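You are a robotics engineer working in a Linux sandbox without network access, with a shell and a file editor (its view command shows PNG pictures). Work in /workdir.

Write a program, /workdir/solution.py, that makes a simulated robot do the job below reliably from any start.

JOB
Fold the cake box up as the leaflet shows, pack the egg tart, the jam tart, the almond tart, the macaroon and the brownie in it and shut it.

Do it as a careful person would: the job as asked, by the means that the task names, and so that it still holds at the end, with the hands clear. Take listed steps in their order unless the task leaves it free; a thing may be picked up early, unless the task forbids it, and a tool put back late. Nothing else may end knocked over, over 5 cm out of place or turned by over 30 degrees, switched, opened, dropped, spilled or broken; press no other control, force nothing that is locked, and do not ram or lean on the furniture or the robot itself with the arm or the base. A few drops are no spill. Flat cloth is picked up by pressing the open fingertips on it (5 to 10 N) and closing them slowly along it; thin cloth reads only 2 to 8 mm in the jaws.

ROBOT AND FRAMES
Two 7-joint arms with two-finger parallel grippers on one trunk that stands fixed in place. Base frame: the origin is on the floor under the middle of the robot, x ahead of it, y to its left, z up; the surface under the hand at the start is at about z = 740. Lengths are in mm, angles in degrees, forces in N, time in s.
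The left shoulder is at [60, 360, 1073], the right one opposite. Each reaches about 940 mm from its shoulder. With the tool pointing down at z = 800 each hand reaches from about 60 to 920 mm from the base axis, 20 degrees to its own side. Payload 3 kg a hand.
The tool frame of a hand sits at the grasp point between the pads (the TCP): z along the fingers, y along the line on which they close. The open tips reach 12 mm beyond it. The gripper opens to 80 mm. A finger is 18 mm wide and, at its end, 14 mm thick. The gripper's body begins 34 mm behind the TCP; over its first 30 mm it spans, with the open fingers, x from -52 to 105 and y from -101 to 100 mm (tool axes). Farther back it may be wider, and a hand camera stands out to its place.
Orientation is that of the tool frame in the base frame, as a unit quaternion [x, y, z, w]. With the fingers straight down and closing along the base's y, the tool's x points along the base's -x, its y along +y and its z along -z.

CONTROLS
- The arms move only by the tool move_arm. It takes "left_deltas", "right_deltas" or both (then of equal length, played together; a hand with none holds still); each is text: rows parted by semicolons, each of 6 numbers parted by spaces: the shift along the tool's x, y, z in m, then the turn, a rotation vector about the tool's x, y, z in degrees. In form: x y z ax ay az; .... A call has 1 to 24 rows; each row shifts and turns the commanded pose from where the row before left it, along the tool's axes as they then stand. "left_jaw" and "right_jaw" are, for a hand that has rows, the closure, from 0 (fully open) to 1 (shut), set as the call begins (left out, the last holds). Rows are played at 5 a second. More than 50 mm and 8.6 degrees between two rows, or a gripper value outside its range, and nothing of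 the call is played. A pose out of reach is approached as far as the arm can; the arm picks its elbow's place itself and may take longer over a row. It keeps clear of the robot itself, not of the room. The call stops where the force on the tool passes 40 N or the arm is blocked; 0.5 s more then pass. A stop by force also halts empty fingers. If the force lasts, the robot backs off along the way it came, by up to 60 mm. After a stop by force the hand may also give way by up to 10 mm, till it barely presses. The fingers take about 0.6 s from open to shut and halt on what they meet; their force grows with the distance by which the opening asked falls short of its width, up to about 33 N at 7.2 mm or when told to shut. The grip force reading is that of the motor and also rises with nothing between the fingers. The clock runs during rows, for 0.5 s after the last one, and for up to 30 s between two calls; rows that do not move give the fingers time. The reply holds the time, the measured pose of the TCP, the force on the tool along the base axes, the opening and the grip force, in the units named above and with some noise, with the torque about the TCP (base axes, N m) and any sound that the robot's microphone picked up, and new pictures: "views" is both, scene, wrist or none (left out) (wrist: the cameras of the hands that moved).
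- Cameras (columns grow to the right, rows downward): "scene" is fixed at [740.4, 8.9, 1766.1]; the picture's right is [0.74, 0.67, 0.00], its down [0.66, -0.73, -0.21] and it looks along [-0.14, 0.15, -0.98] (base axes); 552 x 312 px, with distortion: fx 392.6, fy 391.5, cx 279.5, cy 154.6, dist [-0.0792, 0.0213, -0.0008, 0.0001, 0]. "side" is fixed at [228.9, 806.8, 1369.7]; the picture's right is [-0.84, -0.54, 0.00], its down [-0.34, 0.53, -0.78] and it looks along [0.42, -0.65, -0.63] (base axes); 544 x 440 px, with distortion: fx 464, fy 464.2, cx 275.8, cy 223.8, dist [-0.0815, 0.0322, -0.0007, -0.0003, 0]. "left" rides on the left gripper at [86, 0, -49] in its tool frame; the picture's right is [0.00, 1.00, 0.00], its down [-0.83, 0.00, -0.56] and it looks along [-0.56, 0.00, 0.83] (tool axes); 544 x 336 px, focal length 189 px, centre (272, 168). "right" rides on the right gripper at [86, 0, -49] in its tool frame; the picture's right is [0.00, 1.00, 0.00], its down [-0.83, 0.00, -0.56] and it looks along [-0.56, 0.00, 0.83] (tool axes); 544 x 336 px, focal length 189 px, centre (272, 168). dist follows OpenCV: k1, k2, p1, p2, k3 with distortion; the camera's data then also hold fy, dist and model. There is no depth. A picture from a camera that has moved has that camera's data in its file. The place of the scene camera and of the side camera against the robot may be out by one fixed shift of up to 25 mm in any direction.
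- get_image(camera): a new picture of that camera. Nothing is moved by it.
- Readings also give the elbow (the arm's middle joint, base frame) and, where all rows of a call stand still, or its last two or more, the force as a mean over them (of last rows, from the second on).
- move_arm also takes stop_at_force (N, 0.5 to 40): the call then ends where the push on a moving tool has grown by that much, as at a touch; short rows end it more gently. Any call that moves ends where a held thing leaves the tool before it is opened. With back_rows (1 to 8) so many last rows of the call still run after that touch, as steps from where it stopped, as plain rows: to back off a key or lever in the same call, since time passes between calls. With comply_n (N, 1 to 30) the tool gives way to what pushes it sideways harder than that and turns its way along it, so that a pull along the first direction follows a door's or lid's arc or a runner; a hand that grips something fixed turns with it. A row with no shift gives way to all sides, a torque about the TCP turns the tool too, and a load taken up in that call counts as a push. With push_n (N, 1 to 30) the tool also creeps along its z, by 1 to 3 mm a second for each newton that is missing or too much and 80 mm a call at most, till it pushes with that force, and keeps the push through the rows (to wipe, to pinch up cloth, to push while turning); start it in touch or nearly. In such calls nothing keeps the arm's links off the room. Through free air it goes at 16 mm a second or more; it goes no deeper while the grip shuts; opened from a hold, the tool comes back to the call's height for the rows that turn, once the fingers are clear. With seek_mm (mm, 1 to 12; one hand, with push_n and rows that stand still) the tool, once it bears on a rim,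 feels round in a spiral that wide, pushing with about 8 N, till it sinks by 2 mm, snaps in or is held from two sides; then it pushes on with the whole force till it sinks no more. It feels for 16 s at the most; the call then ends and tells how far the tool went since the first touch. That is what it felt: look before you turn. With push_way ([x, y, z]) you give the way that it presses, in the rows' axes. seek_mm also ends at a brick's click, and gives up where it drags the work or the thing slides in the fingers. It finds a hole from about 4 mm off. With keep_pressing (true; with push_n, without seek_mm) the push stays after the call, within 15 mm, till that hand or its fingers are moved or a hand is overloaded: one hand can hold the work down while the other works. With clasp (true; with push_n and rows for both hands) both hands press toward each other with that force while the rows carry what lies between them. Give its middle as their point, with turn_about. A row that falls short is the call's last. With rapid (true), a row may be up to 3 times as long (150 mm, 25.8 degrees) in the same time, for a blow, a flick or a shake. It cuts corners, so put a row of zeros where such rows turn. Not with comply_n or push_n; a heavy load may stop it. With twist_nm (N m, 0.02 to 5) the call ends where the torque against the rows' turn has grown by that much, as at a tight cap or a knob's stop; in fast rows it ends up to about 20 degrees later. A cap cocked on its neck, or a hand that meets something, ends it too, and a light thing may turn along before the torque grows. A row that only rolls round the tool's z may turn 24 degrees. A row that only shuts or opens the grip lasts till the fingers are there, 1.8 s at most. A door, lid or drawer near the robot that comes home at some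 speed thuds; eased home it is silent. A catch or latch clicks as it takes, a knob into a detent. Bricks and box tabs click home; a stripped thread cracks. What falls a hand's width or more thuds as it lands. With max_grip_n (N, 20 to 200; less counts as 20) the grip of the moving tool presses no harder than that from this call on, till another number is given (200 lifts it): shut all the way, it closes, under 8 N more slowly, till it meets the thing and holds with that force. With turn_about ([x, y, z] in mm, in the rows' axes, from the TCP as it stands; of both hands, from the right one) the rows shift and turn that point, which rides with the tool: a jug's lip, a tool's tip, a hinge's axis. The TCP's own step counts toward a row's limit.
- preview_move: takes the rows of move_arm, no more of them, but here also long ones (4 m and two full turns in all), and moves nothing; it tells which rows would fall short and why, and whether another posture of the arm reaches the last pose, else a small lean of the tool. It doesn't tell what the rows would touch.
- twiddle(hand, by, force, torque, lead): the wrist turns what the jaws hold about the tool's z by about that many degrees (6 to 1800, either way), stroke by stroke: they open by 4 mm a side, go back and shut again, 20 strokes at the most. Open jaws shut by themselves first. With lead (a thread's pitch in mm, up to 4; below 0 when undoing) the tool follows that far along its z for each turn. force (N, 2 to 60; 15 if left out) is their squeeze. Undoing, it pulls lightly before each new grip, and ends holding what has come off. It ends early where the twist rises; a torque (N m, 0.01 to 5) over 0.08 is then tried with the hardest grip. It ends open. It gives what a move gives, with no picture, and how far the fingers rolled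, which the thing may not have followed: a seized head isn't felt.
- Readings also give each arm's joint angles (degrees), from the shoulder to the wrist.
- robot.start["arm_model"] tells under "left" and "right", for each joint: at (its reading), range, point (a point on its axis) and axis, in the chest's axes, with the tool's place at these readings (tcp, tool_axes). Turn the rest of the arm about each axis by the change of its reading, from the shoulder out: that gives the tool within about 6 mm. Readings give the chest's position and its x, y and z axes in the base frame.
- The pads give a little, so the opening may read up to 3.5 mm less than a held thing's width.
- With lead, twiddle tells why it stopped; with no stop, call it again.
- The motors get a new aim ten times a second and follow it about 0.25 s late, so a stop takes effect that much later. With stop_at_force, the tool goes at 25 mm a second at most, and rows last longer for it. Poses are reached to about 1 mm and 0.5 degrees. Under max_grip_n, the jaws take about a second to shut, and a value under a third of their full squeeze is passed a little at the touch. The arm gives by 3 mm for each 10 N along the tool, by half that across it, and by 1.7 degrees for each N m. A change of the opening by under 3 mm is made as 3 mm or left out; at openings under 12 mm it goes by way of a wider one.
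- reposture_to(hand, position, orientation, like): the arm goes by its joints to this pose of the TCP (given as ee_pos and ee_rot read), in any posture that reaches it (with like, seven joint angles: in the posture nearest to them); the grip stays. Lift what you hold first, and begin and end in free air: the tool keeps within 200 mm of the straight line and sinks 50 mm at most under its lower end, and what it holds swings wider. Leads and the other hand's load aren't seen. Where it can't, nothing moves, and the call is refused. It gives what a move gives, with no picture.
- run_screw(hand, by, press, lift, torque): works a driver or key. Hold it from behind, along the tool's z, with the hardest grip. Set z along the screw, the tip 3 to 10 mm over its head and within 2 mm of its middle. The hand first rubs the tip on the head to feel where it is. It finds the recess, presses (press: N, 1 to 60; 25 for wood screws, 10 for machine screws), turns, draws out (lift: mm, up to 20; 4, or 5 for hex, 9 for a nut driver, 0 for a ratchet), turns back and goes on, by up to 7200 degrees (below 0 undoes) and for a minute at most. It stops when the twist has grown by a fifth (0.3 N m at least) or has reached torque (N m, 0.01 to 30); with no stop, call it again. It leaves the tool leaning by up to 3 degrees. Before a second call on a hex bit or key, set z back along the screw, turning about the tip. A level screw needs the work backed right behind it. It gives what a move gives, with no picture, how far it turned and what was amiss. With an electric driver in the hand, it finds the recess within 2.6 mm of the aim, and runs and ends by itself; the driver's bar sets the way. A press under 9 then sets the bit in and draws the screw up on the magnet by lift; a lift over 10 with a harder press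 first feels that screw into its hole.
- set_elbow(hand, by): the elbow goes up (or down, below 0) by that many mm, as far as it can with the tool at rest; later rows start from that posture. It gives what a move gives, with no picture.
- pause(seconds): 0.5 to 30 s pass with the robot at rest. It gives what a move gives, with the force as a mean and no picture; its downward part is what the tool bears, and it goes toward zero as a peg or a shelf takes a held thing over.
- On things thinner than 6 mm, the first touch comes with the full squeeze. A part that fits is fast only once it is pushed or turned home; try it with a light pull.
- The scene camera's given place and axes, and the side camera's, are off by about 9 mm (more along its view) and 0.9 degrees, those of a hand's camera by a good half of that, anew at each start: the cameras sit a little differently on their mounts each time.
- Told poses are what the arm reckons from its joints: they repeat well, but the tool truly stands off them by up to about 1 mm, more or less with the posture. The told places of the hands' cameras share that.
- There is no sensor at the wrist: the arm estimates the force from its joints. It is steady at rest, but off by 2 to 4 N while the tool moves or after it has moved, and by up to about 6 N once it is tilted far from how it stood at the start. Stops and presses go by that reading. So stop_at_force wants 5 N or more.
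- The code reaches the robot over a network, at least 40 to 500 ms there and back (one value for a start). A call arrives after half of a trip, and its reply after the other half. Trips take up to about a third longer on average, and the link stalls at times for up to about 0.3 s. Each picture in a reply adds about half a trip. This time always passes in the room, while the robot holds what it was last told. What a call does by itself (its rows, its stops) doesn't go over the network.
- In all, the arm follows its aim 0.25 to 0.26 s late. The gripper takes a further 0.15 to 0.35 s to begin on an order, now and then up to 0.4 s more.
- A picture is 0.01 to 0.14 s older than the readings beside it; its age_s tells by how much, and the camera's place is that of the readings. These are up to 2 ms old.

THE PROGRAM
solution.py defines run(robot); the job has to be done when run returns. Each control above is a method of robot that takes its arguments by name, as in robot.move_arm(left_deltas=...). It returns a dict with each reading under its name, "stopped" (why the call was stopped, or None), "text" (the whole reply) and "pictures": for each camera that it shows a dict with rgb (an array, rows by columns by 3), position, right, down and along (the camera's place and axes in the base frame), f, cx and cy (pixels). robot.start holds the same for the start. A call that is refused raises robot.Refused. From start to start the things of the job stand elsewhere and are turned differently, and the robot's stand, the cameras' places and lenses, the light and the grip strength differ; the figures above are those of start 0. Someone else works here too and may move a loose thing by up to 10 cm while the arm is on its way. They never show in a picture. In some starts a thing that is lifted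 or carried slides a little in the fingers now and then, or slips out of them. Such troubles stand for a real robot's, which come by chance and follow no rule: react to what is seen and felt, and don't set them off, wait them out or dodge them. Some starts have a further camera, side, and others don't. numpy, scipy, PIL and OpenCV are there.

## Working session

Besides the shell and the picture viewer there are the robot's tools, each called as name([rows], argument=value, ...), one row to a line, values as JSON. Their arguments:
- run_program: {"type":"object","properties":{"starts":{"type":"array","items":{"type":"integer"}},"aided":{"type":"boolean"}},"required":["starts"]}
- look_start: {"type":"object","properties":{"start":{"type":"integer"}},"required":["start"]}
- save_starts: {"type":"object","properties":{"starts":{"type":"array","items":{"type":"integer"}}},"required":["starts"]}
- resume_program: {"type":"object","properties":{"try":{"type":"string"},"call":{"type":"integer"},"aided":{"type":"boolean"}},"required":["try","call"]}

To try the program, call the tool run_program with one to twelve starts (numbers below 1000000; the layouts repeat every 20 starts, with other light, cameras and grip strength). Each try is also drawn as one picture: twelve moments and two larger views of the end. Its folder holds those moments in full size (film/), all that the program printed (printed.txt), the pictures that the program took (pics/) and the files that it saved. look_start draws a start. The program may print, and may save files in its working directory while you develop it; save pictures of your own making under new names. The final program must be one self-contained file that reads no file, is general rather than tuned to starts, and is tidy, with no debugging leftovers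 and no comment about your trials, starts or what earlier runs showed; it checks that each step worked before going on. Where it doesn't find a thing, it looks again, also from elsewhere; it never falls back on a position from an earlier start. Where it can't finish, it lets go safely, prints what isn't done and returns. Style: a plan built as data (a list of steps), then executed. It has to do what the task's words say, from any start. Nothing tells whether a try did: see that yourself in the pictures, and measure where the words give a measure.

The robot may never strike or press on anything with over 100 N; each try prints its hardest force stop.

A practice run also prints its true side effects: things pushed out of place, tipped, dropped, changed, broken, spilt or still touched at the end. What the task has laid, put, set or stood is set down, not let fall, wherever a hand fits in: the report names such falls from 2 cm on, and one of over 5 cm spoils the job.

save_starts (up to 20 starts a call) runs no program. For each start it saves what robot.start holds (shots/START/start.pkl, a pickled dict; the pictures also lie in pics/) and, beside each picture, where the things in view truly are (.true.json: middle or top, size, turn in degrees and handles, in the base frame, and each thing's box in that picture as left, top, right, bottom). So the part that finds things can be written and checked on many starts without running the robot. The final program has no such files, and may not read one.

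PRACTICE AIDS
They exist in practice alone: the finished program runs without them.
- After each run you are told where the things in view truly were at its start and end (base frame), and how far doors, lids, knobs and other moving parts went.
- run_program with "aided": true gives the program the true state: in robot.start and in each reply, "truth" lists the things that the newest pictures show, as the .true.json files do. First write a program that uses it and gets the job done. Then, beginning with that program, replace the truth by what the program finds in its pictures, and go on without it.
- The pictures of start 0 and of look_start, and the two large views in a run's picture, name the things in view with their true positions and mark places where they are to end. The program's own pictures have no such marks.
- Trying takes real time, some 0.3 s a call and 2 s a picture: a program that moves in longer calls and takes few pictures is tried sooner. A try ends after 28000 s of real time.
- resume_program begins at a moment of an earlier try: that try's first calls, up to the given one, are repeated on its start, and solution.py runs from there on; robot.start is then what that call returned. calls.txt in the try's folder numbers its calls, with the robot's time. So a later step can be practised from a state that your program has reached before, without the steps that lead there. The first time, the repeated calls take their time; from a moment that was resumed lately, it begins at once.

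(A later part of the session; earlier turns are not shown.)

```bash
cd /workdir && cat src/d_arms.py src/e_poses.py src/g_plan.py dev/hook.py
```

```text
# ---------------------------------------------------------------- the arms

TIP, FINGER, PAD = 12.2, 14.0, 17.8  # tips beyond the TCP, a finger's thickness, a pad's height
SIDE_OF = {"left": 1, "right": -1}
SHOULDER = {hand: vec(60, 360 * side, TABLE) for hand, side in SIDE_OF.items()}


def attitude(camera, toward=X, lean=0):
    """The tool pointing down with its camera to one side, the wrist leaning toward another."""
    z = -(sin(lean) * toward + cos(lean) * Z)
    x = unit(camera - z * (camera @ z))
    return np.stack([x, np.cross(z, x), z], axis=1)


def tips_at(point, R):
    return Pose(point - TIP * R[:, 2], R)


def shifted(pose, by):
    return Pose(pose.p + by, pose.R)


def at_height(pose, z):
    return shifted(pose, (z - pose.p[2]) * Z)


def drawn_back(pose, distance):
    return shifted(pose, -distance * pose.R[:, 2])


def swung(pose, pivot, axis, angle):
    R = turn(axis, angle)
    return Pose(pivot + R @ (pose.p - pivot), R @ pose.R)


def swing_and_twist(hand, R):
    """The tool's lean as a rotation vector, and its turn within the range that the wrist has."""
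    swing = unit(np.cross(-Z, R[:, 2])) * np.degrees(np.arccos(np.clip(-R[2, 2], -1, 1)))
    x = Rotation.from_rotvec(-swing, degrees=True).apply(R[:, 0])
    middle = -45 * SIDE_OF[hand]
    return np.r_[swing, middle + wrap(np.degrees(np.arctan2(-x[1], -x[0])) - middle)]


def between(hand, start, end, step, swivel):
    """Evenly spaced poses from start to end, at most step mm and swivel degrees apart."""
    a, b = swing_and_twist(hand, start.R), swing_and_twist(hand, end.R)
    count = max(np.linalg.norm(end.p - start.p) / step, np.linalg.norm(b - a) / swivel, 1)
    poses = []
    for share in np.linspace(0, 1, int(np.ceil(count - 1e-6)) + 1)[1:]:
        angles = a + share * (b - a)
        R = Rotation.from_rotvec(angles[:3], degrees=True).as_matrix() @ turn(Z, angles[3])
        poses.append(Pose(start.p + share * (end.p - start.p), R @ attitude(-X)))
    return poses


def row(start, end):
    rotation = Rotation.from_matrix(start.R.T @ end.R).as_rotvec(degrees=True)
    return " ".join(f"{v:.6f}" for v in (*(start.R.T @ (end.p - start.p) / 1000), *rotation))


class Arms:
    """Moves the hands through poses in the base frame and keeps track of what they were told."""

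    def __init__(self, robot):
        self.robot, self.reply, self.clicks = robot, robot.start, 0
        self.aim = {hand: self.measured(hand) for hand in SIDE_OF}
        self.fell_short = dict.fromkeys(SIDE_OF, False)

    def measured(self, hand):
        return Pose(vec(*self.reply[f"{hand}_ee_pos"]),
                    Rotation.from_quat(self.reply[f"{hand}_ee_rot"]).as_matrix())

    def rest(self, hand):
        """The hand stands still in free air, so it is where it was told to be."""
        self.aim[hand] = self.measured(hand)

    def reposture(self, hand, pose=None, roll=0):
        """Go by the joints to the pose, or out to the side, with the elbow on top and the
        forearm rolled by about that much."""
        p, R = pose or Pose(vec(620, 420 * SIDE_OF[hand], 980), self.aim[hand].R)
        like = [0.3 * roll, 15, 0, 120, roll, 45,
                SIDE_OF[hand] * swing_and_twist(hand, R)[3] - 0.5 * roll]
        with suppress(self.robot.Refused):
            self.reply = self.robot.reposture_to(
                hand=hand, position=p.tolist(), like=list(map(float, like)),
                orientation=Rotation.from_matrix(R).as_quat().tolist())
        self.rest(hand)

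    def wound_up(self, hand):
        """The upper arm winds up over many moves."""
        return abs(self.reply[f"{hand}_joint angles"][2]) >= 45

    def opening(self, hand):
        return self.reply[f"{hand}_opening"]

    def push(self, hand):
        return self.reply[f"{hand}_contact_force"][2]

    def view(self, hand):
        picture = self.robot.get_image(camera=hand)["pictures"][hand]
        return View(hand, picture, self.measured(hand), self.opening(hand))

    def move(self, hand, poses, opening=None, step=35, swivel=7, touch=None):
        """Go through the poses; with touch, only until the hand is pushed back that hard."""
        options, interruptions = {"stop_at_force": touch} if touch else {}, 0
        if opening is not None:
            options[f"{hand}_jaw"] = float(np.clip(1 - opening / 80, 0, 1))
        while poses:
            poses = [pose for start, end in zip([self.aim[hand], *poses], poses)
                     for pose in between(hand, start, end, step, swivel)]
            played, poses = poses[:24], poses[24:]
            rows = "; ".join(map(row, [self.aim[hand], *played], played))
            self.reply = self.robot.move_arm(**{f"{hand}_deltas": rows}, **options)
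            self.clicks += self.reply["text"].partition("heard:")[2].count("click")
            stopped, short = self.reply["stopped"], "out of reach" in self.reply["text"]
            self.aim[hand] = self.measured(hand) if stopped or short else played[-1]
            self.fell_short[hand] = short and not stopped
            if stopped and "held thing" in stopped and interruptions < 4:
                # Soft food sets this stop off too; a picture later tells whether it is still held.
                here, interruptions = self.aim[hand], interruptions + 1
                gaps = [np.linalg.norm(p - here.p) + 100 * np.linalg.norm(R - here.R)
                        for p, R in played]
                poses = played[int(np.argmin(gaps)):] + poses
            elif stopped and touch:
                return
            elif stopped or short:
                raise Trouble(f"the {hand} arm stopped: {stopped or 'out of reach'}")


# ---------------------------------------------------------------- hand poses in the box frame

# A flap is folded with the hand as a fork: the inner finger stands on the parent panel and pins it,
# the outer one hooks under the flap and drives it over as the jaws close and the wrist leans in.
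# Card springs back by about two fifths, so each crease is bent past where it is to rest.
Fold = namedtuple("Fold", "hinge inward length camera stand leans")
NEAR_LEANS = ((20, -2), (25, -2), (35, 2), (45, 6), (58, 12), (70, 16), (80, 20), (90, 23),
              (100, 26), (110, 28), (130, 26), (138, 24))
FAR_LEANS = ((20, -2), (25, -2), (35, 2), (45, 6), (58, 11), (70, 15), (80, 17), (108, 19))
WIDE_LEANS = ((30, -2), (45, 2), (60, 7), (75, 13), (90, 19), (105, 23), (115, 24), (130, 24),
              (150, 20), (160, 14.7), (170, 7.8), (178, 1.8))
FOLDS = {
    "left side": Fold(vec(-86.5, -60, 0), X, 48, -Y, 41, NEAR_LEANS),
    "right side": Fold(vec(86.5, 55, 0), -X, 48, Y, 41, FAR_LEANS),
    "left lid wing": Fold(vec(-82.1, 240, 0), X, 40, Y, 50, WIDE_LEANS),
    "right lid wing": Fold(vec(82.1, 240, 0), -X, 40, -Y, 50, WIDE_LEANS),
    "lid flap": Fold(vec(20, 312, 0), -Y, 40, -X, 50, WIDE_LEANS),
}
FRONT_HINGE, BACK_HINGE = vec(0, -91.6, HALF_CARD), vec(0, 91.7, HALF_CARD)
WALL, PINCH_HEIGHT, CLEAR_HEIGHT, SWING_X = 48.0, 41.0, 115.0, -12.0


def fork_setting(fold, angle):
    """The lean and the opening at which the outer finger holds the flap at this angle."""
    lean = np.interp(angle, *zip(*fold.leans))
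    heel, slope = FINGER * (lean > 0), angle - lean
    stand = fold.stand + heel
    rise = PAD * (slope < 90) + stand * sin(lean) + HALF_CARD * (cos(lean) + cos(slope))
    contact = min(fold.length, rise / sin(slope))
    span = stand * cos(lean) + contact * cos(slope) + HALF_CARD * (sin(slope) - sin(lean))
    return lean, span - heel


def fork(fold, lean, opening):
    """The inner finger standing on the parent panel."""
    heel = FINGER * (lean > 0)
    across = cos(lean) * fold.inward - sin(lean) * Z
    foot = fold.hinge + (fold.stand + heel) * fold.inward + 2 * HALF_CARD * Z
    return tips_at(foot - (opening / 2 + heel) * across, attitude(fold.camera, fold.inward, lean))


def hook(fold, corner, lean):
    """The open hand with the upper corner of its outer pad at this point."""
    R = attitude(fold.camera, fold.inward, lean)
    return tips_at(corner + 40 * (cos(lean) * fold.inward - sin(lean) * Z) + PAD * R[:, 2], R)


def at_side(side, angle):
    """The shut left fingers on the outer face of a side wall that stands at this angle."""
    along, outward = vec(side * cos(angle), 0, sin(angle)), vec(side * sin(angle), 0, -cos(angle))
    reach = vec(WALL if angle < 90 else 39, 0, 39)  # a wall that leans out is met at its edge
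    contact = vec(86.5 * side, 25, HALF_CARD) + reach * along + HALF_CARD * outward
    return tips_at(contact + vec(FINGER * side, 0, 9 * sin(22)), attitude(Y, Y, 22))


def at_ear(side, end, angle, gap=0):
    """Shut fingers on the outer face of an ear that stands at this angle."""
    along = vec(-side * sin(angle), end * cos(angle), 0)
    outward = vec(side * cos(angle), end * sin(angle), 0)
    offset = HALF_CARD + gap + np.abs(outward) @ (16, 9, 0)
    R = attitude(end * Y, end * Y, np.interp(angle, (0, 150), (10, 25)))
    return tips_at(vec(86.5 * side, 88.2 * end, 30) + 36 * along + offset * outward, R)


def under_panel(end, pivot, elevation, reach, lean):
    """Shut fingers, leaning out, on the outer face of a panel at the front (-1) or back (1)."""
    R = attitude(-end * Y, end * Y, lean)
    along = vec(0, end * cos(elevation), sin(elevation))
    outward = vec(0, end * sin(elevation), -cos(elevation))
    return tips_at(pivot + reach * along + (HALF_CARD + 9 * abs(outward @ R[:, 0])) * outward, R)


def lid_hinge(wall):
    return BACK_HINGE + WALL * vec(0, cos(wall), sin(wall))


def lid_sweep(x, keys):
    """Poses on the lid's outer face; a key is the back wall's angle, the lid's elevation,
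    the distance from the lid's hinge and the hand's lean."""
    def pose(wall, elevation, reach, lean):
        return under_panel(1, lid_hinge(wall) + x * X, elevation, reach, lean)
    poses = [pose(*keys[0])]
    for a, b in zip(keys, keys[1:]):
        count = 2 + int(np.linalg.norm(pose(*a).p - pose(*b).p) / 12)
        poses += [pose(*key) for key in np.linspace(a, b, count + 1)[1:]]
    return poses


def inside_lid(point, wall, elevation):
    """Where the middle of a fingertip is that rests on this point of the lid's inner face."""
    along, inward = vec(0, cos(elevation), sin(elevation)), vec(0, -sin(elevation), cos(elevation))
    return (lid_hinge(wall) + point[0] * X + (point[1] - BACK_HINGE[1] - WALL) * along
            + (HALF_CARD + 9 * sin(elevation)) * inward)


def astride_front(inner_y, z, opening):
    """The jaws astride the front wall, with the inner pad's lower edge at this place."""
    return tips_at(vec(0, inner_y - opening / 2, z), attitude(X))


def astride_back(gap, z, lean):
    """The open jaws over the lid's hinge: one fingertip is on the lid, the other one at this
    height and this far behind the back wall."""
    corner = vec(SWING_X, BACK_HINGE[1] + HALF_CARD + gap, z)
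    return tips_at(corner - 40 * vec(0, cos(lean), -sin(lean)), attitude(-X, Y, lean))


def at_flap(y, z):
    """Shut fingers with their leading corner at this place, to push the lid's flap back."""
    R = attitude(-Y, -Y, 30)
    return tips_at(vec(0, y, z) + 9 * R[:, 0], R)


def on_inner_wall(wall, elevation, reach):
    """The y and z of the inner pad as it bears on the inner wall, this far from its hinge."""
    def along(angle):
        return vec(0, -cos(angle), sin(angle))
    point = (FRONT_HINGE + WALL * along(wall) + 6.8 * along(elevation - 15)
             + reach * along(elevation) + HALF_CARD * along(elevation - 90))
    return point[1] - FINGER * np.clip((190 - elevation) / 20, 0, 1), point[2]


# ---------------------------------------------------------------- the plan

# The review is the look that tells how things stand after the step has failed.
Step = namedtuple("Step", "what action review")


def crease_step(what, action, name):
    return Step(what.format(name), partial(action, name=name), partial(Job.look_at, name=name))


PLAN = [
    Step("find the blank, the table's edge and the pastries", Job.survey, Job.find_blank),
    crease_step("fold up the {}", Job.fold_left_side, "left side"),
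    crease_step("fold up the {}", Job.fold_right_side, "right side"),
    Step("slide the blank back onto the table", Job.move_to_work, Job.look_at_sides),
    *(Step(f"set the {side} upright", partial(Job.set_side_upright, name=side), Job.look_at_sides)
      for side in SIDES),
    *(crease_step("fold in the {}", Job.fold_ear, ear) for ear in EARS),
    Step("fold up the front wall", Job.raise_front, Job.look_at_front),
    Step("slide the tray next to the pastries", Job.move_to_pastries, Job.look_at_front),
    Step("lock the inner wall's tabs", Job.lock_front, Job.look_at_front),
    crease_step("fold up the {}", Job.raise_back, "back wall"),
    *(crease_step("fold the {}", Job.fold_lid_flap, flap)
      for flap in ("right lid wing", "left lid wing", "lid flap")),
    Step("look into the open box", Job.inspect_tray, Job.let_go),
    *(Step(f"pack the {name}", partial(Job.pack, name=name), Job.inspect_tray)
      for name in PASTRIES),
    Step("shut the lid", Job.shut, partial(Job.measure_lid, find_tray=True)),
]
ATTEMPTS = 4


def carry_out(job, step):
    """Try a step a few times, letting go and looking afresh in between."""
    for attempt in range(ATTEMPTS):
        try:
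            if attempt:
                step.review(job)
            step.action(job)
            return True
        except (Trouble, job.arms.robot.Refused) as trouble:
            print(f"Could not {step.what}: {trouble}")
            job.let_go()
    return False


def run(robot):
    job = Job(robot)
    for number, step in enumerate(PLAN):
        if not carry_out(job, step):
            print("Not done:", "; ".join(each.what for each in PLAN[number:]))
            return
    print("The box is folded, packed and shut.")


# ================= dev hook =================
import sys, pickle, time, base64
np.set_printoptions(precision=1, suppress=True, linewidth=220)
SH={'left side':'LS','right side':'RS','left front ear':'LF','right front ear':'RF','left back ear':'LB','right back ear':'RB','front wall':'FW','wall top':'WT','inner wall':'IW','back wall':'BW','lid':'LID','left lid wing':'LW','right lid wing':'RW','lid flap':'FL'}
LOG=open('log.txt','w')
def log(*a): print(*a,file=LOG,flush=True)
def where():
    f=sys._getframe(1); out=[]
    while f:
        n=f.f_code.co_name
        if f.f_globals is globals() and n not in('move','go','call','where','run','carry_out','view','lf','settle'): out.append(f'{n}:{f.f_lineno}')
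        f=f.f_back
    return '<'.join(out[:3])
class Spy:
    def __init__(s,robot,n=0):
        s.r=robot; s.start=robot.start; s.Refused=robot.Refused; s.n=n; s.job=None; s.T={}; s.seen={}; s.clock=0; s.last=robot.start
    def __getattr__(s,name):
        def call(**k):
            try: r=getattr(s.r,name)(**k)
            except s.Refused as e:
                log('REFUSED',name,where(),str(e)[:200]); raise
            s.n+=1; s.clock=r.get('clock',s.clock); s.last=r
            if 'truth' in r and r.get('pictures'):
                s.seen={t['name']:t for t in r['truth']}
                for n_,t_ in s.seen.items():
                    if (n_ in PASTRIES or 'board' in n_) and n_ in s.T and (t_['centre']!=s.T[n_]['centre']): log('MOVED',n_,s.T[n_]['centre'],t_['centre'])
                s.T.update(s.seen)
            if name in('move_arm','set_elbow','reposture_to'):
              for h in('left','right'):
                if h+'_deltas' not in k and k.get('hand')!=h: continue
                p,R=frame_of(s.job.box); q=R.T@(np.array(r[h+'_ee_pos'])-p)
                notes=[l[:160] for l in r['text'].split('\n') if not l.startswith(('clock','left_','right_','chest','left joints allow','right joints allow','stops so far','stopped in'))]
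                log(f"  {s.n} t{s.clock:.0f} {h[0]} {where()} n{k.get(h+'_deltas','').count(';')+1} p{q} F{R.T@np.array(r[h+'_contact_force'])} o{r[h+'_opening']:.0f}/{r[h+'_grasp_force']:.0f} q{np.round(r[h+'_joint angles']).astype(int)}",'STOP '+str(r['stopped'])[:80] if r['stopped'] else '',*notes)
              if WATCH and any(w in where() for w in WATCH) and name=='move_arm':
                for c in WATCHCAM: s.snap('',c)
            elif name=='get_image' and 'snap' not in where(): log(f"  {s.n} t{s.clock:.0f} pic {k['camera']} {where()}")
            return r
        return call
    def truth(s):
        b=s.seen.get('cake box',{})
        return f"{b.get('centre')} {b.get('yaw')} tilt{b.get('tilt')} "+' '.join(f"{SH[n[9:]]}={s.seen[n]['now']:.0f}" for n in sorted(s.seen) if n[9:] in SH and abs(s.seen[n]['now'])>0.5)
    def snap(s,tag,*cams):
        for c in cams or('scene',):
            try: s.get_image(camera=c)
            except s.Refused: continue
            log('SNAP',tag,c,s.truth())
def est(b): return f"[{b['x']:.1f}, {b['y']:.1f}] {b['yaw']:.1f} "+' '.join(f'{SH[h]}={b[h]:.0f}' for h in sorted(HINGES) if abs(b[h])>0.5)
_lf=Job.look
def lf(s,*a,**k):
    t=time.process_time()
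    try:
        v=_lf(s,*a,**k); log('LOOK est',est(s.box),f'agree {agreement(s.box,[v],card(PANELS),100):.2f} cpu {time.process_time()-t:.1f}'); return v
    finally:
        if s.arms.robot.seen: log('     tru',s.arms.robot.truth())
Job.look=lf
_spot=Job.spot
def sp(s,name,*a):
    r=_spot(s,name,*a); t=s.arms.robot.seen.get(name,{})
    log('SPOT',name,r and np.array([r[k] for k in('x','y','z','yaw')]),'tru',t.get('centre'),t.get('yaw'),t.get('tilt')); return r
Job.spot=sp
_la=difference
def difference(a,b):
    r=_la(a,b); name=sys._getframe(1).f_locals['name']; t=SPY.seen.get(name,{})
    log('HELD',name,'%.2f'%r,'tru',t and np.array(t['centre'])-SPY.job.arms.measured('right').p,t.get('tilt')); return r
_ff=front_lies_flat
def front_lies_flat(st,view):
    flat, front = {**st, **dict.fromkeys(FRONT, 0.0)}, card(FRONT, outline_only=True)
    fit(flat, [view], front, {"x": 2, "y": 2, "front wall": 4}, (5, 3, 2))
    log('FLAT %.2f'%agreement(flat,[view],front)); return _ff(st,view)
_le=lid_elevation
def lid_elevation(st,views):
    r=_le(st,views); log('LID elevation',r,'tru',SPY.truth()); return r
_print=print
def print(*a,**k):
    _print(*a,**k)
    if 'file' not in k: log('PRINT',*a)
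def dump(job): return {**{k:v for k,v in vars(job).items() if k!='arms'},'aim':{h:tuple(p) for h,p in job.arms.aim.items()},'reply':{k:v for k,v in job.arms.reply.items() if k.startswith(('left_','right_'))}}
WATCH=(); WATCHCAM=("right",); STATE=None; FIRST=0; LAST=99; CALL=0
def run(robot):
    global SPY
    SPY=spy=Spy(robot,CALL); states={}
    if STATE: d=pickle.loads(base64.b64decode(STATE)); spy.start=d.pop('reply')
    job=spy.job=Job(spy)
    if STATE:
        job.arms.aim={h:Pose(*p) for h,p in d.pop('aim').items()}; vars(job).update(d)
    for number,step in enumerate(PLAN):
        if number<FIRST: continue
        states[number]=(spy.n,pickle.dumps(dump(job))); pickle.dump(states,open('states.pkl','wb'))
        if number>LAST: break
        log(f'STEP {number} call {spy.n} t{spy.clock:.0f} {step.what}')
        if not carry_out(job,step):
            print('FAILED at step',number,'call',spy.n); return
        if number==0: log('edge',job.edge,'pastries',job.pastries,'est',est(job.box),np.array([job.box[k] for k in MOUNT['left']+MOUNT['right']]))
    if EXPERIMENT: EXPERIMENT(job,spy)
    print('done, calls',spy.n)
EXPERIMENT=None
```

```bash
cd /workdir && sed -n 1,430p src/f_job.py
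```

```text
# ---------------------------------------------------------------- the job

PLACE = {"x": 8, "y": 8, "yaw": 3}
SPRUNG = dict(zip(FRONT, (50.0, 53.0, 15.0)))
LOCKED = dict(zip(FRONT + SIDES + EARS[:2], (89.0, 82.0, 98.0, 90.0, 90.0, 90.0, 90.0)))
SPRING_BACK = 0.575
# From the box's middle to the nearest pastry: for the blank, for a hand at its front ears,
# for a hand under its front wall, and for the tray
BLANK_GAP, WORK_GAP, FRONT_GAP, PACK_GAP = 275, 300, 318, 170

# crease: (how far it is bent at first, how far at most, lowest, wanted and highest angle of rest)
Bend = namedtuple("Bend", "first most low wanted high")
BENDS = {
    **dict.fromkeys(SIDES, Bend(162, 168, 81, 85, 97)),
    **dict.fromkeys(["left front ear", "right front ear"], Bend(163, 182, 77, 83, 100)),
    **dict.fromkeys(["left back ear", "right back ear"], Bend(176, 186, 84, 88, 100)),
    **dict.fromkeys(["left lid wing", "right lid wing"], Bend(162, 176, 89, 94, 110)),
    "lid flap": Bend(120, 150, 60, 68, 85),
}

# After work on a crease: where along the box to look, and the ranges of the hinges that have moved
LYING = {"back wall": (0, 24), "lid": (0, 24)}
SIGHTS = {
    "left side": (0, {"left side": (0, 110)}),
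    "right side": (0, {"left side": (60, 110), "right side": (0, 110)}),
    **{ear: (0, {ear: (0, 120)}) for ear in EARS},
    "back wall": (210, {"back wall": (0, 60), "lid": (0, 48)}),
    **{name: (FOLDS[name].hinge[1] - 25, {**LYING, name: (0, 120)}) for name in LID[2:]},
}

# Keys of on_inner_wall. The front wall comes up first, or the inner wall would drag an ear inward.
ROLL = [(50, 118, 6), (70, 136, 10), (92, 156, 20), (92, 170, 34), (88, 190, 38)]

# Keys of lid_sweep. Near its hinge, the push on the lid also keeps the back wall upright;
# once that hinge has been bent it gives easily, and the push has to move there sooner.
FIRST_SWING = [(14, 14, 155, 70), (25, 38, 152, 66), (48, 68, 148, 64), (60, 89, 130, 70),
               (70, 105, 80, 68), (80, 118, 36, 60), (90, 132, 26, 52), (90, 150, 28, 30)]
LATER_SWING = [(14, 14, 155, 70), (25, 38, 152, 66), (32, 70, 148, 66), (34, 92, 140, 70),
               (36, 99, 100, 70), (44, 103, 60, 68), (57, 109, 32, 62), (72, 118, 18, 55),
               (90, 132, 26, 52), (90, 150, 28, 30)]


def carried_by(hinge):
    """The panels that turn with a hinge."""
    return [hinge] + [name for child in HINGES if MODEL[child].parent == hinge
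                      for name in carried_by(child)]


class Job:
    def __init__(self, robot):
        self.arms = Arms(robot)
        self.box = dict.fromkeys(["yaw", *HINGES, *MOUNT["left"], *MOUNT["right"]], 0.0)
        between_hands = np.mean([aim.p for aim in self.arms.aim.values()], axis=0)
        self.box.update(x=between_hands[0], y=between_hands[1], z=TABLE)
        self.edge = self.board_side = None
        self.pastries = {}  # the foot point of each pastry that is not yet packed
        self.packed = {}
        self.bent = {}  # how far each crease was last bent
        self.locked = False
        self.pinching = {}  # for a hand that holds a wall: its height when the box is on the table
        self.taken_from = None  # the right hand's pose when it gripped the pastry that it holds

    # ------------------------------------------------------------ moving in the box frame

    def go(self, hand, *poses, **manner):
        self.arms.move(hand, [self.in_base_frame(pose) for pose in poses], **manner)

    def in_base_frame(self, pose):
        p, R = frame_of(self.box)
        return Pose(p + R @ pose.p, R @ pose.R)

    def in_box_frame(self, pose):
        p, R = frame_of(self.box)
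        return Pose(R.T @ (pose.p - p), R.T @ pose.R)

    def at(self, hand):
        return self.in_box_frame(self.arms.aim[hand])

    def travel(self, hand, pose, opening=None):
        """Go to the pose over the top of the tray."""
        over = [at_height(each, CLEAR_HEIGHT) for each in (self.at(hand), pose)
                if each.p[2] < CLEAR_HEIGHT]
        self.go(hand, *over, pose, opening=opening)

    def park(self, hand, distance=235):
        side = SIDE_OF[hand]
        place = Pose(vec(0, distance * side, 190), attitude(side * Y, side * Y, 15))
        if np.linalg.norm(self.at(hand).p - place.p) > 25:
            self.travel(hand, place)
        if hand == "left" and self.arms.wound_up(hand):
            self.arms.reposture(hand)
            self.travel(hand, place)
        self.arms.rest(hand)

    def set_posture(self, hand, pose, roll=0):
        """Put the elbow on top, high above the pose, so that the wrist will not flip over there."""
        above = at_height(pose, 165)
        self.travel(hand, above)
        self.arms.reposture(hand, self.in_base_frame(above), roll)

    def pressed(self, hand, pose, depth):
        """The pose that presses straight down, at about 2 N a mm, as the arm gives."""
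        outward = unit((pose.p - self.in_box_frame(Pose(SHOULDER[hand], pose.R)).p) * (1, 1, 0))
        return shifted(pose, -depth * (Z + 0.25 * outward))

    def bear_down(self, hand, pose):
        """Come slowly to press on something; the jolt of the first touch may stop the arm once."""
        try:
            self.go(hand, pose, step=1.6, swivel=2)
        except Trouble:
            self.go(hand, pose, step=0.8, swivel=1)

    def pinch(self, hand, side, y, lean=20):
        """Take hold of a side wall from above."""
        toward = SIDE_OF[hand] * Y
        grip = Pose(vec(side * 86.5, y, PINCH_HEIGHT), attitude(toward, toward, lean))
        self.travel(hand, drawn_back(grip, 45), opening=54)
        self.go(hand, grip, step=12)
        self.pinching[hand] = PINCH_HEIGHT
        self.go(hand, grip, grip, grip, grip, opening=0)
        self.check_pinch(hand)

    def check_pinch(self, hand):
        if self.arms.opening(hand) < HALF_CARD:
            del self.pinching[hand]
            raise Trouble("the wall is not in the fingers")

    def heave(self, hand, height):
        """Hold the pinched wall this far above the table; below 0, press it down."""
        if height <= 0 and self.at(hand).p[2] > self.pinching[hand] + 3:
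            self.set_down(hand, self.at(hand))
        self.go(hand, at_height(self.at(hand), self.pinching[hand] + height), step=6)
        self.check_pinch(hand)

    def set_down(self, hand, grip):
        """Lower the pinched box; it meets the table early if it has slid in the fingers."""
        self.check_pinch(hand)
        self.go(hand, at_height(grip, self.pinching[hand]), step=5, swivel=2, touch=14)
        self.pinching[hand] = self.at(hand).p[2]
        if self.arms.reply["stopped"]:
            self.go(hand, at_height(grip, self.pinching[hand]), step=5, swivel=2)

    def slide(self, hand, x, y, yaw=0):
        """Slide the box by its pinched wall."""
        self.heave(hand, 1)
        grip = self.at(hand)
        self.box.update(x=x, y=y, yaw=yaw)
        self.go(hand, grip, step=10, swivel=2)

    def unpinch(self, hand):
        del self.pinching[hand]
        self.go(hand, self.at(hand), opening=40)
        self.go(hand, drawn_back(self.at(hand), 60), step=20)

    def let_go(self):
        """Put down what is held and take both hands clear."""
        for hand in ("right", "left"):
            for move in (self.release, self.park, self.unjam):
                with suppress(Trouble, self.arms.robot.Refused):
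                    move(hand)

    def unjam(self, hand):
        """With a joint at its end the hand rises only bit by bit; up there it has room to turn."""
        if not self.arms.fell_short[hand]:
            return
        for _ in range(40):
            if self.at(hand).p[2] > 170:
                self.arms.reposture(hand)
                return self.park(hand)
            try:
                self.go(hand, at_height(self.at(hand), 190), step=45)
            except Trouble:
                if not self.arms.fell_short[hand]:
                    raise

    def release(self, hand):
        if hand in self.pinching:
            with suppress(Trouble):
                self.heave(hand, 0)
        if hand in self.pinching:
            self.unpinch(hand)
        elif hand == "right" and self.taken_from:
            place, self.taken_from = self.taken_from, None
            self.travel(hand, shifted(place, 30 * Z))
            self.go(hand, place, step=9)
            self.release(hand)
        elif self.at(hand).p[2] < CLEAR_HEIGHT:
            opening = self.arms.opening(hand)
            self.go(hand, self.at(hand), opening=min(opening + 20, 80) if opening > 10 else None)
            self.go(hand, drawn_back(self.at(hand), 70), step=12)

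    # ------------------------------------------------------------ looking

    def picture(self, hand, x, y, z, camera=-X):
        self.travel(hand, Pose(vec(x, y, z), attitude(camera)))
        self.arms.rest(hand)
        return self.arms.view(hand)

    def look(self, y=0, moved=(), unsure=()):
        """Find the box again; moved gives the range in which each of some hinges may now stand."""
        loose = {name for hinge in moved for name in carried_by(hinge)}
        known = [name for name in PANELS if name not in unsure]
        steady = card([name for name in known if name not in loose])
        nearest = vec(max(-45, 395 - self.box["x"]), y, self.headroom(y))
        for offset in (vec(0, 0, 0), vec(-30, 20, 70), vec(20, 0, 110)):
            # One picture cannot tell a steep wall from a shallow one on the same line of sight.
            views = [self.picture("left", *(nearest + offset + x * X))
                     for x in ((0, 100) if moved else (0,))]
            for lost in (False, True):
                box = dict(self.box)
                if lost:
                    search_place(box, views[0], steady, 120, 30)
                fit(box, views, steady, PLACE, (10, 6, 3, 2))
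                for hinges in self.search_order(moved):
                    ranges = {h: np.arange(moved[h][0], moved[h][1] + 1, 3.0 * len(hinges))
                              for h in hinges}
                    shape = card(carried_by(hinges[0]))
                    search_values(box, views, shape, ranges, 1.5 * len(hinges))
                bent = {h: 4 for h in HINGES
                        if (box[h] != 0 or h in moved) and not (self.locked and h in LOCKED)}
                fit(box, views, card(known), {**PLACE, **bent}, (5, 3, 2, 2))
                if agreement(box, views, card(known), least=100) > 0.6:
                    self.box = box
                    return views[0]
        raise Trouble("the box is not to be made out")

    def look_at(self, name):
        self.look(*SIGHTS[name])

    def look_at_sides(self):
        self.look(0, dict.fromkeys(SIDES, (30, 110)))

    @staticmethod
    def search_order(moved):
        """The moved hinges in groups: the back wall and the lid are searched together."""
        pair = ("back wall", "lid") if {"back wall", "lid"} <= set(moved) else ()
        return [pair] * bool(pair) + [(hinge,) for hinge in moved if hinge not in pair]

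    def headroom(self, y):
        """A height for the looking hand that is clear of the lid."""
        frames = panel_frames(self.box)
        points = np.vstack([frames[name].p + MODEL[name].points @ frames[name].R.T for name in LID])
        points = (points - frame_of(self.box).p) @ frame_of(self.box).R
        return max(165, np.max(points[np.abs(points[:, 1] - y) < 150, 2], initial=0) + 50)

    def find_blank(self):
        """Find the flat blank under the left hand, or else from further places."""
        blank = card(PANELS, outline_only=True)
        for place in (None, vec(480, 230, 1090), vec(600, 100, 1090), vec(450, 60, 1090)):
            if place is not None:
                self.arms.move("left", [Pose(place, attitude(-X))])
            view = self.arms.view("left")
            box = {**self.box, "x": view.tool.p[0] + 60, "y": view.tool.p[1] - 60, "yaw": 0.0}
            search_place(box, view, card(PANELS), 240, 40)
            fit(box, [view], blank, {**PLACE, **mount_errors("left")}, (12, 8, 4, 2))
            if agreement(box, [view], blank, least=100) > 0.6:
                self.box.update({key: box[key] for key in PLACE})
                return
        raise Trouble("the blank is not to be seen")

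    def survey(self):
        """Calibrate both hand cameras on the blank; find the table's edge and the pastries."""
        self.find_blank()
        self.park("right")
        utmost = heading(270 - max(self.box["yaw"], 0))  # as far as the wrist turns
        left = [self.picture("left", *place) for place in
                ((-40, 150, 230, Y), (-60, 80, 230, -X), (-40, 30, 230, utmost))]
        self.park("left")
        right = [self.picture("right", *place) for place in
                 ((-70, -170, 210, -Y), (-80, -160, 190, -X))]
        blank = card(PANELS, outline_only=True)
        free = {**PLACE, **mount_errors("left"), **mount_errors("right")}
        fit(self.box, left + right, blank, free, (16, 12, 8, 4, 2, 2))
        if min(agreement(self.box, views, blank) for views in (left, right)) < 0.65:
            raise Trouble("the pictures of the blank do not agree")
        self.edge = find_table_edge(self.box, left[::2])
        self.find_board()
        self.park("right")

    def find_board(self):
        for x, y, z in ((-130, -260, 270), (-220, -260, 300), (-30, -260, 270), (-130, -380, 300)):
            place = vec(self.box["x"] + x, self.box["y"] + y, TABLE + z)
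            self.travel("right", self.in_box_frame(Pose(place, attitude(-X))))
            around = vec(place[0] + 90, place[1], BOARD)
            found = find_pastries(self.box, self.arms.view("right"), PASTRIES, around, 240)
            if len(found) > len(self.pastries):
                self.pastries = {name: frame_of(pastry).p for name, pastry in found.items()}
            if len(found) == len(PASTRIES):
                break
        if len(self.pastries) < 3:
            raise Trouble("the pastries are not to be seen")
        middle = np.mean(list(self.pastries.values()), axis=0)
        self.pastries = {name: self.pastries.get(name, middle) for name in PASTRIES}
        self.board_side = max(foot[1] for foot in self.pastries.values())

    # ------------------------------------------------------------ creases

    def next_bend(self, name):
        """How far to bend this crease now, or None if it rests where it should."""
        bend, rest = BENDS[name], self.box[name]
        if rest > bend.high:
            raise Trouble(f"the {name} stands at {rest:.0f} degrees")
        if rest >= bend.low:
            return None
        if rest < 0.65 * bend.wanted or name not in self.bent:
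            return bend.first
        return min(self.bent[name] + (bend.wanted - rest) / SPRING_BACK, bend.most)

    def stand_fork(self, hand, fold, lean, opening, depth):
        lever = (opening / 2 + FINGER * (lean > 0)) * cos(lean) - TIP * sin(lean)
        return self.pressed(hand, fork(fold, lean + 0.0032 * depth * lever, opening), depth)

    def drive_over(self, hand, fold, start, top):
        """With the fork standing and wide open, bend the flap to the top angle and let it back."""
        lean_now, opening = fork_setting(fold, start)[0], 80
        for angle in (*np.arange(start, top), top):
            lean, wanted = fork_setting(fold, angle)
            if opening - wanted >= 3.3 or abs(lean - lean_now) > 3 or angle == top:
                lean_now, opening = lean, wanted if opening - wanted >= 3.1 else opening
                self.go(hand, self.stand_fork(hand, fold, lean, opening, 8.5),
                        opening=opening, step=8, swivel=4)
        self.go(hand, self.stand_fork(hand, fold, lean_now, opening, 4), step=3)
        for angle in np.linspace(top, SPRING_BACK * top - 14, 5)[1:]:
            lean, opening = fork_setting(fold, angle)
            self.go(hand, self.stand_fork(hand, fold, lean, opening, 4), opening=opening, step=12)
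        self.go(hand, *(shifted(self.at(hand), z * Z) for z in (4, 8, 14, 30, 55, 80)))

    def lift_hooked(self, hand, fold, top):
        """The outer finger is under the flap's edge: stand the fork up and bend the flap."""
        self.go(hand, hook(fold, fold.hinge - (fold.length - 8.5) * fold.inward + 23 * Z, -10),
                step=3, swivel=3)
        self.bear_down(hand, self.stand_fork(hand, fold, -2, 80, 8))
        self.drive_over(hand, fold, fold.leans[0][0] + 3, top)

    def bend_further(self, name, top):
        """Come down astride a flap that already stands, and bend it further."""
        fold = FOLDS[name]
        start = max(self.box[name] - 12, 45)
        lean = fork_setting(fold, start)[0]
        self.travel("left", shifted(fork(fold, lean, 80), 55 * Z - 6 * fold.inward), opening=80)
        self.go("left", shifted(fork(fold, lean, 80), 8 * Z - 6 * fold.inward), step=15)
        self.bear_down("left", self.stand_fork("left", fold, lean, 80, 10))
        self.drive_over("left", fold, start, top)

    def settle(self, name, bend):
        """Call bend with a growing top angle until the crease rests where it should."""
        for _ in range(3):
            top = self.next_bend(name)
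            if top is None or top == self.bent.get(name) == BENDS[name].most:
                break
            bend(top)
            self.bent[name] = top
        if self.next_bend(name) and self.box[name] < BENDS[name].low - 9:
            raise Trouble(f"the {name} springs back to {self.box[name]:.0f} degrees")

    # ------------------------------------------------------------ the sides

    def place(self, gap):
        """The x, y and yaw of the box this far from the pastries, within reach of both arms."""
        y = max(self.board_side + gap, 110)
        x = np.clip(640 - 0.4 * y, self.edge + 100, self.edge + 170)
        stretch = np.linalg.norm((vec(x, y, TABLE) - SHOULDER["right"]))
        return x, y, -np.clip((stretch - 750) / 4, 0, 24)

    def drag_to_edge(self, point):
        """Drag the blank by the fingertips until this point is just short of the table's edge."""
        for _ in range(5):
            p, R = frame_of(self.box)
            dx = self.edge + 14 - 9 * abs(R[0, 1]) - (p + R @ point)[0]
            dy = self.place(BLANK_GAP)[1] - p[1]
            if -5 < dx < 4 and abs(dy) < 15:
                return
            way = np.array([(np.clip(dx, -abs(dy), 0), dy, 0), (dx, dy, 0)]) @ R / 0.94
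            press = tips_at(vec(0, 65, 2 * HALF_CARD - 5), attitude(Y))
            self.travel("left", shifted(press, 13 * Z), opening=0)
            self.bear_down("left", press)
            self.go("left", *(shifted(press, each) for each in way), step=10)
            self.go("left", shifted(self.at("left"), 20 * Z), step=7)
            self.box.update(x=p[0] + dx, y=p[1] + dy)
            self.look(60)
        raise Trouble("the blank does not follow the fingers")

    def fold_left_side(self, name):
        """Let the side jut out over the table's edge and hook it from below."""
        if self.box[name] > 50:
            return
        hand, other, fold = "right", "left", FOLDS[name]
        at_edge = vec(self.edge + 100, self.place(BLANK_GAP)[1], TABLE)
        if np.linalg.norm(at_edge - SHOULDER[hand]) > 820:
            hand, other, fold = other, hand, fold._replace(hinge=fold.hinge * X, camera=Y)
        self.drag_to_edge(fold.hinge)
        rim = fold.hinge - fold.length * fold.inward - 5.5 * Z
        self.park(other)
        self.travel(hand, shifted(hook(fold, rim - 9 * X, -20), 30 * Z), opening=80)
        self.go(hand, hook(fold, rim - 9 * X, -20), hook(fold, rim + 7 * X, -20), step=7)
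        for lean in (-19, -2):
            self.bear_down(hand, self.stand_fork(hand, fold, lean, 80, 10))
        self.drive_over(hand, fold, 23, fold.leans[-1][0])
        self.park("right")
        self.look_at(name)
        if self.box[name] < 55:
            raise Trouble("the left side is not up")

    def fold_right_side(self, name):
        """Tip the blank over the table's edge, so that a finger gets under the far side."""
        overhang = 40
        if self.box[name] > 42:
            return
        self.park("left")
        self.pinch("right", -1, -20)
        self.slide("right", self.edge + 86.5 - overhang, self.place(BLANK_GAP)[1])
        self.box["left side"] = 90.0
        self.look(230)
        fold, grip = FOLDS[name], self.at("right")
        pivot = vec(self.edge - self.box["x"], 0, 0)
        rim = Pose(fold.hinge + (fold.length - 6) * X, grip.R)
        lever = rim.p[0] + 6 - pivot[0]
        high, low = np.degrees(46 / lever), np.degrees(28 / lever)
        under = hook(fold, swung(rim, pivot, -Y, low).p, -28)
        self.set_posture("left", shifted(under, 25 * X))
        self.travel("left", shifted(under, 25 * X + 70 * Z), opening=80)
        self.go("right", swung(shifted(grip, -Z), pivot, -Y, high), step=3, swivel=3)
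        self.go("left", shifted(under, 25 * X), step=15)
        self.go("left", under, step=6)
        self.go("right", swung(shifted(grip, -Z), pivot, -Y, low - 1), step=3, swivel=3)
        self.unpinch("right")
        self.park("right")
        self.lift_hooked("left", fold, fold.leans[-1][0])
        self.look_at(name)
```

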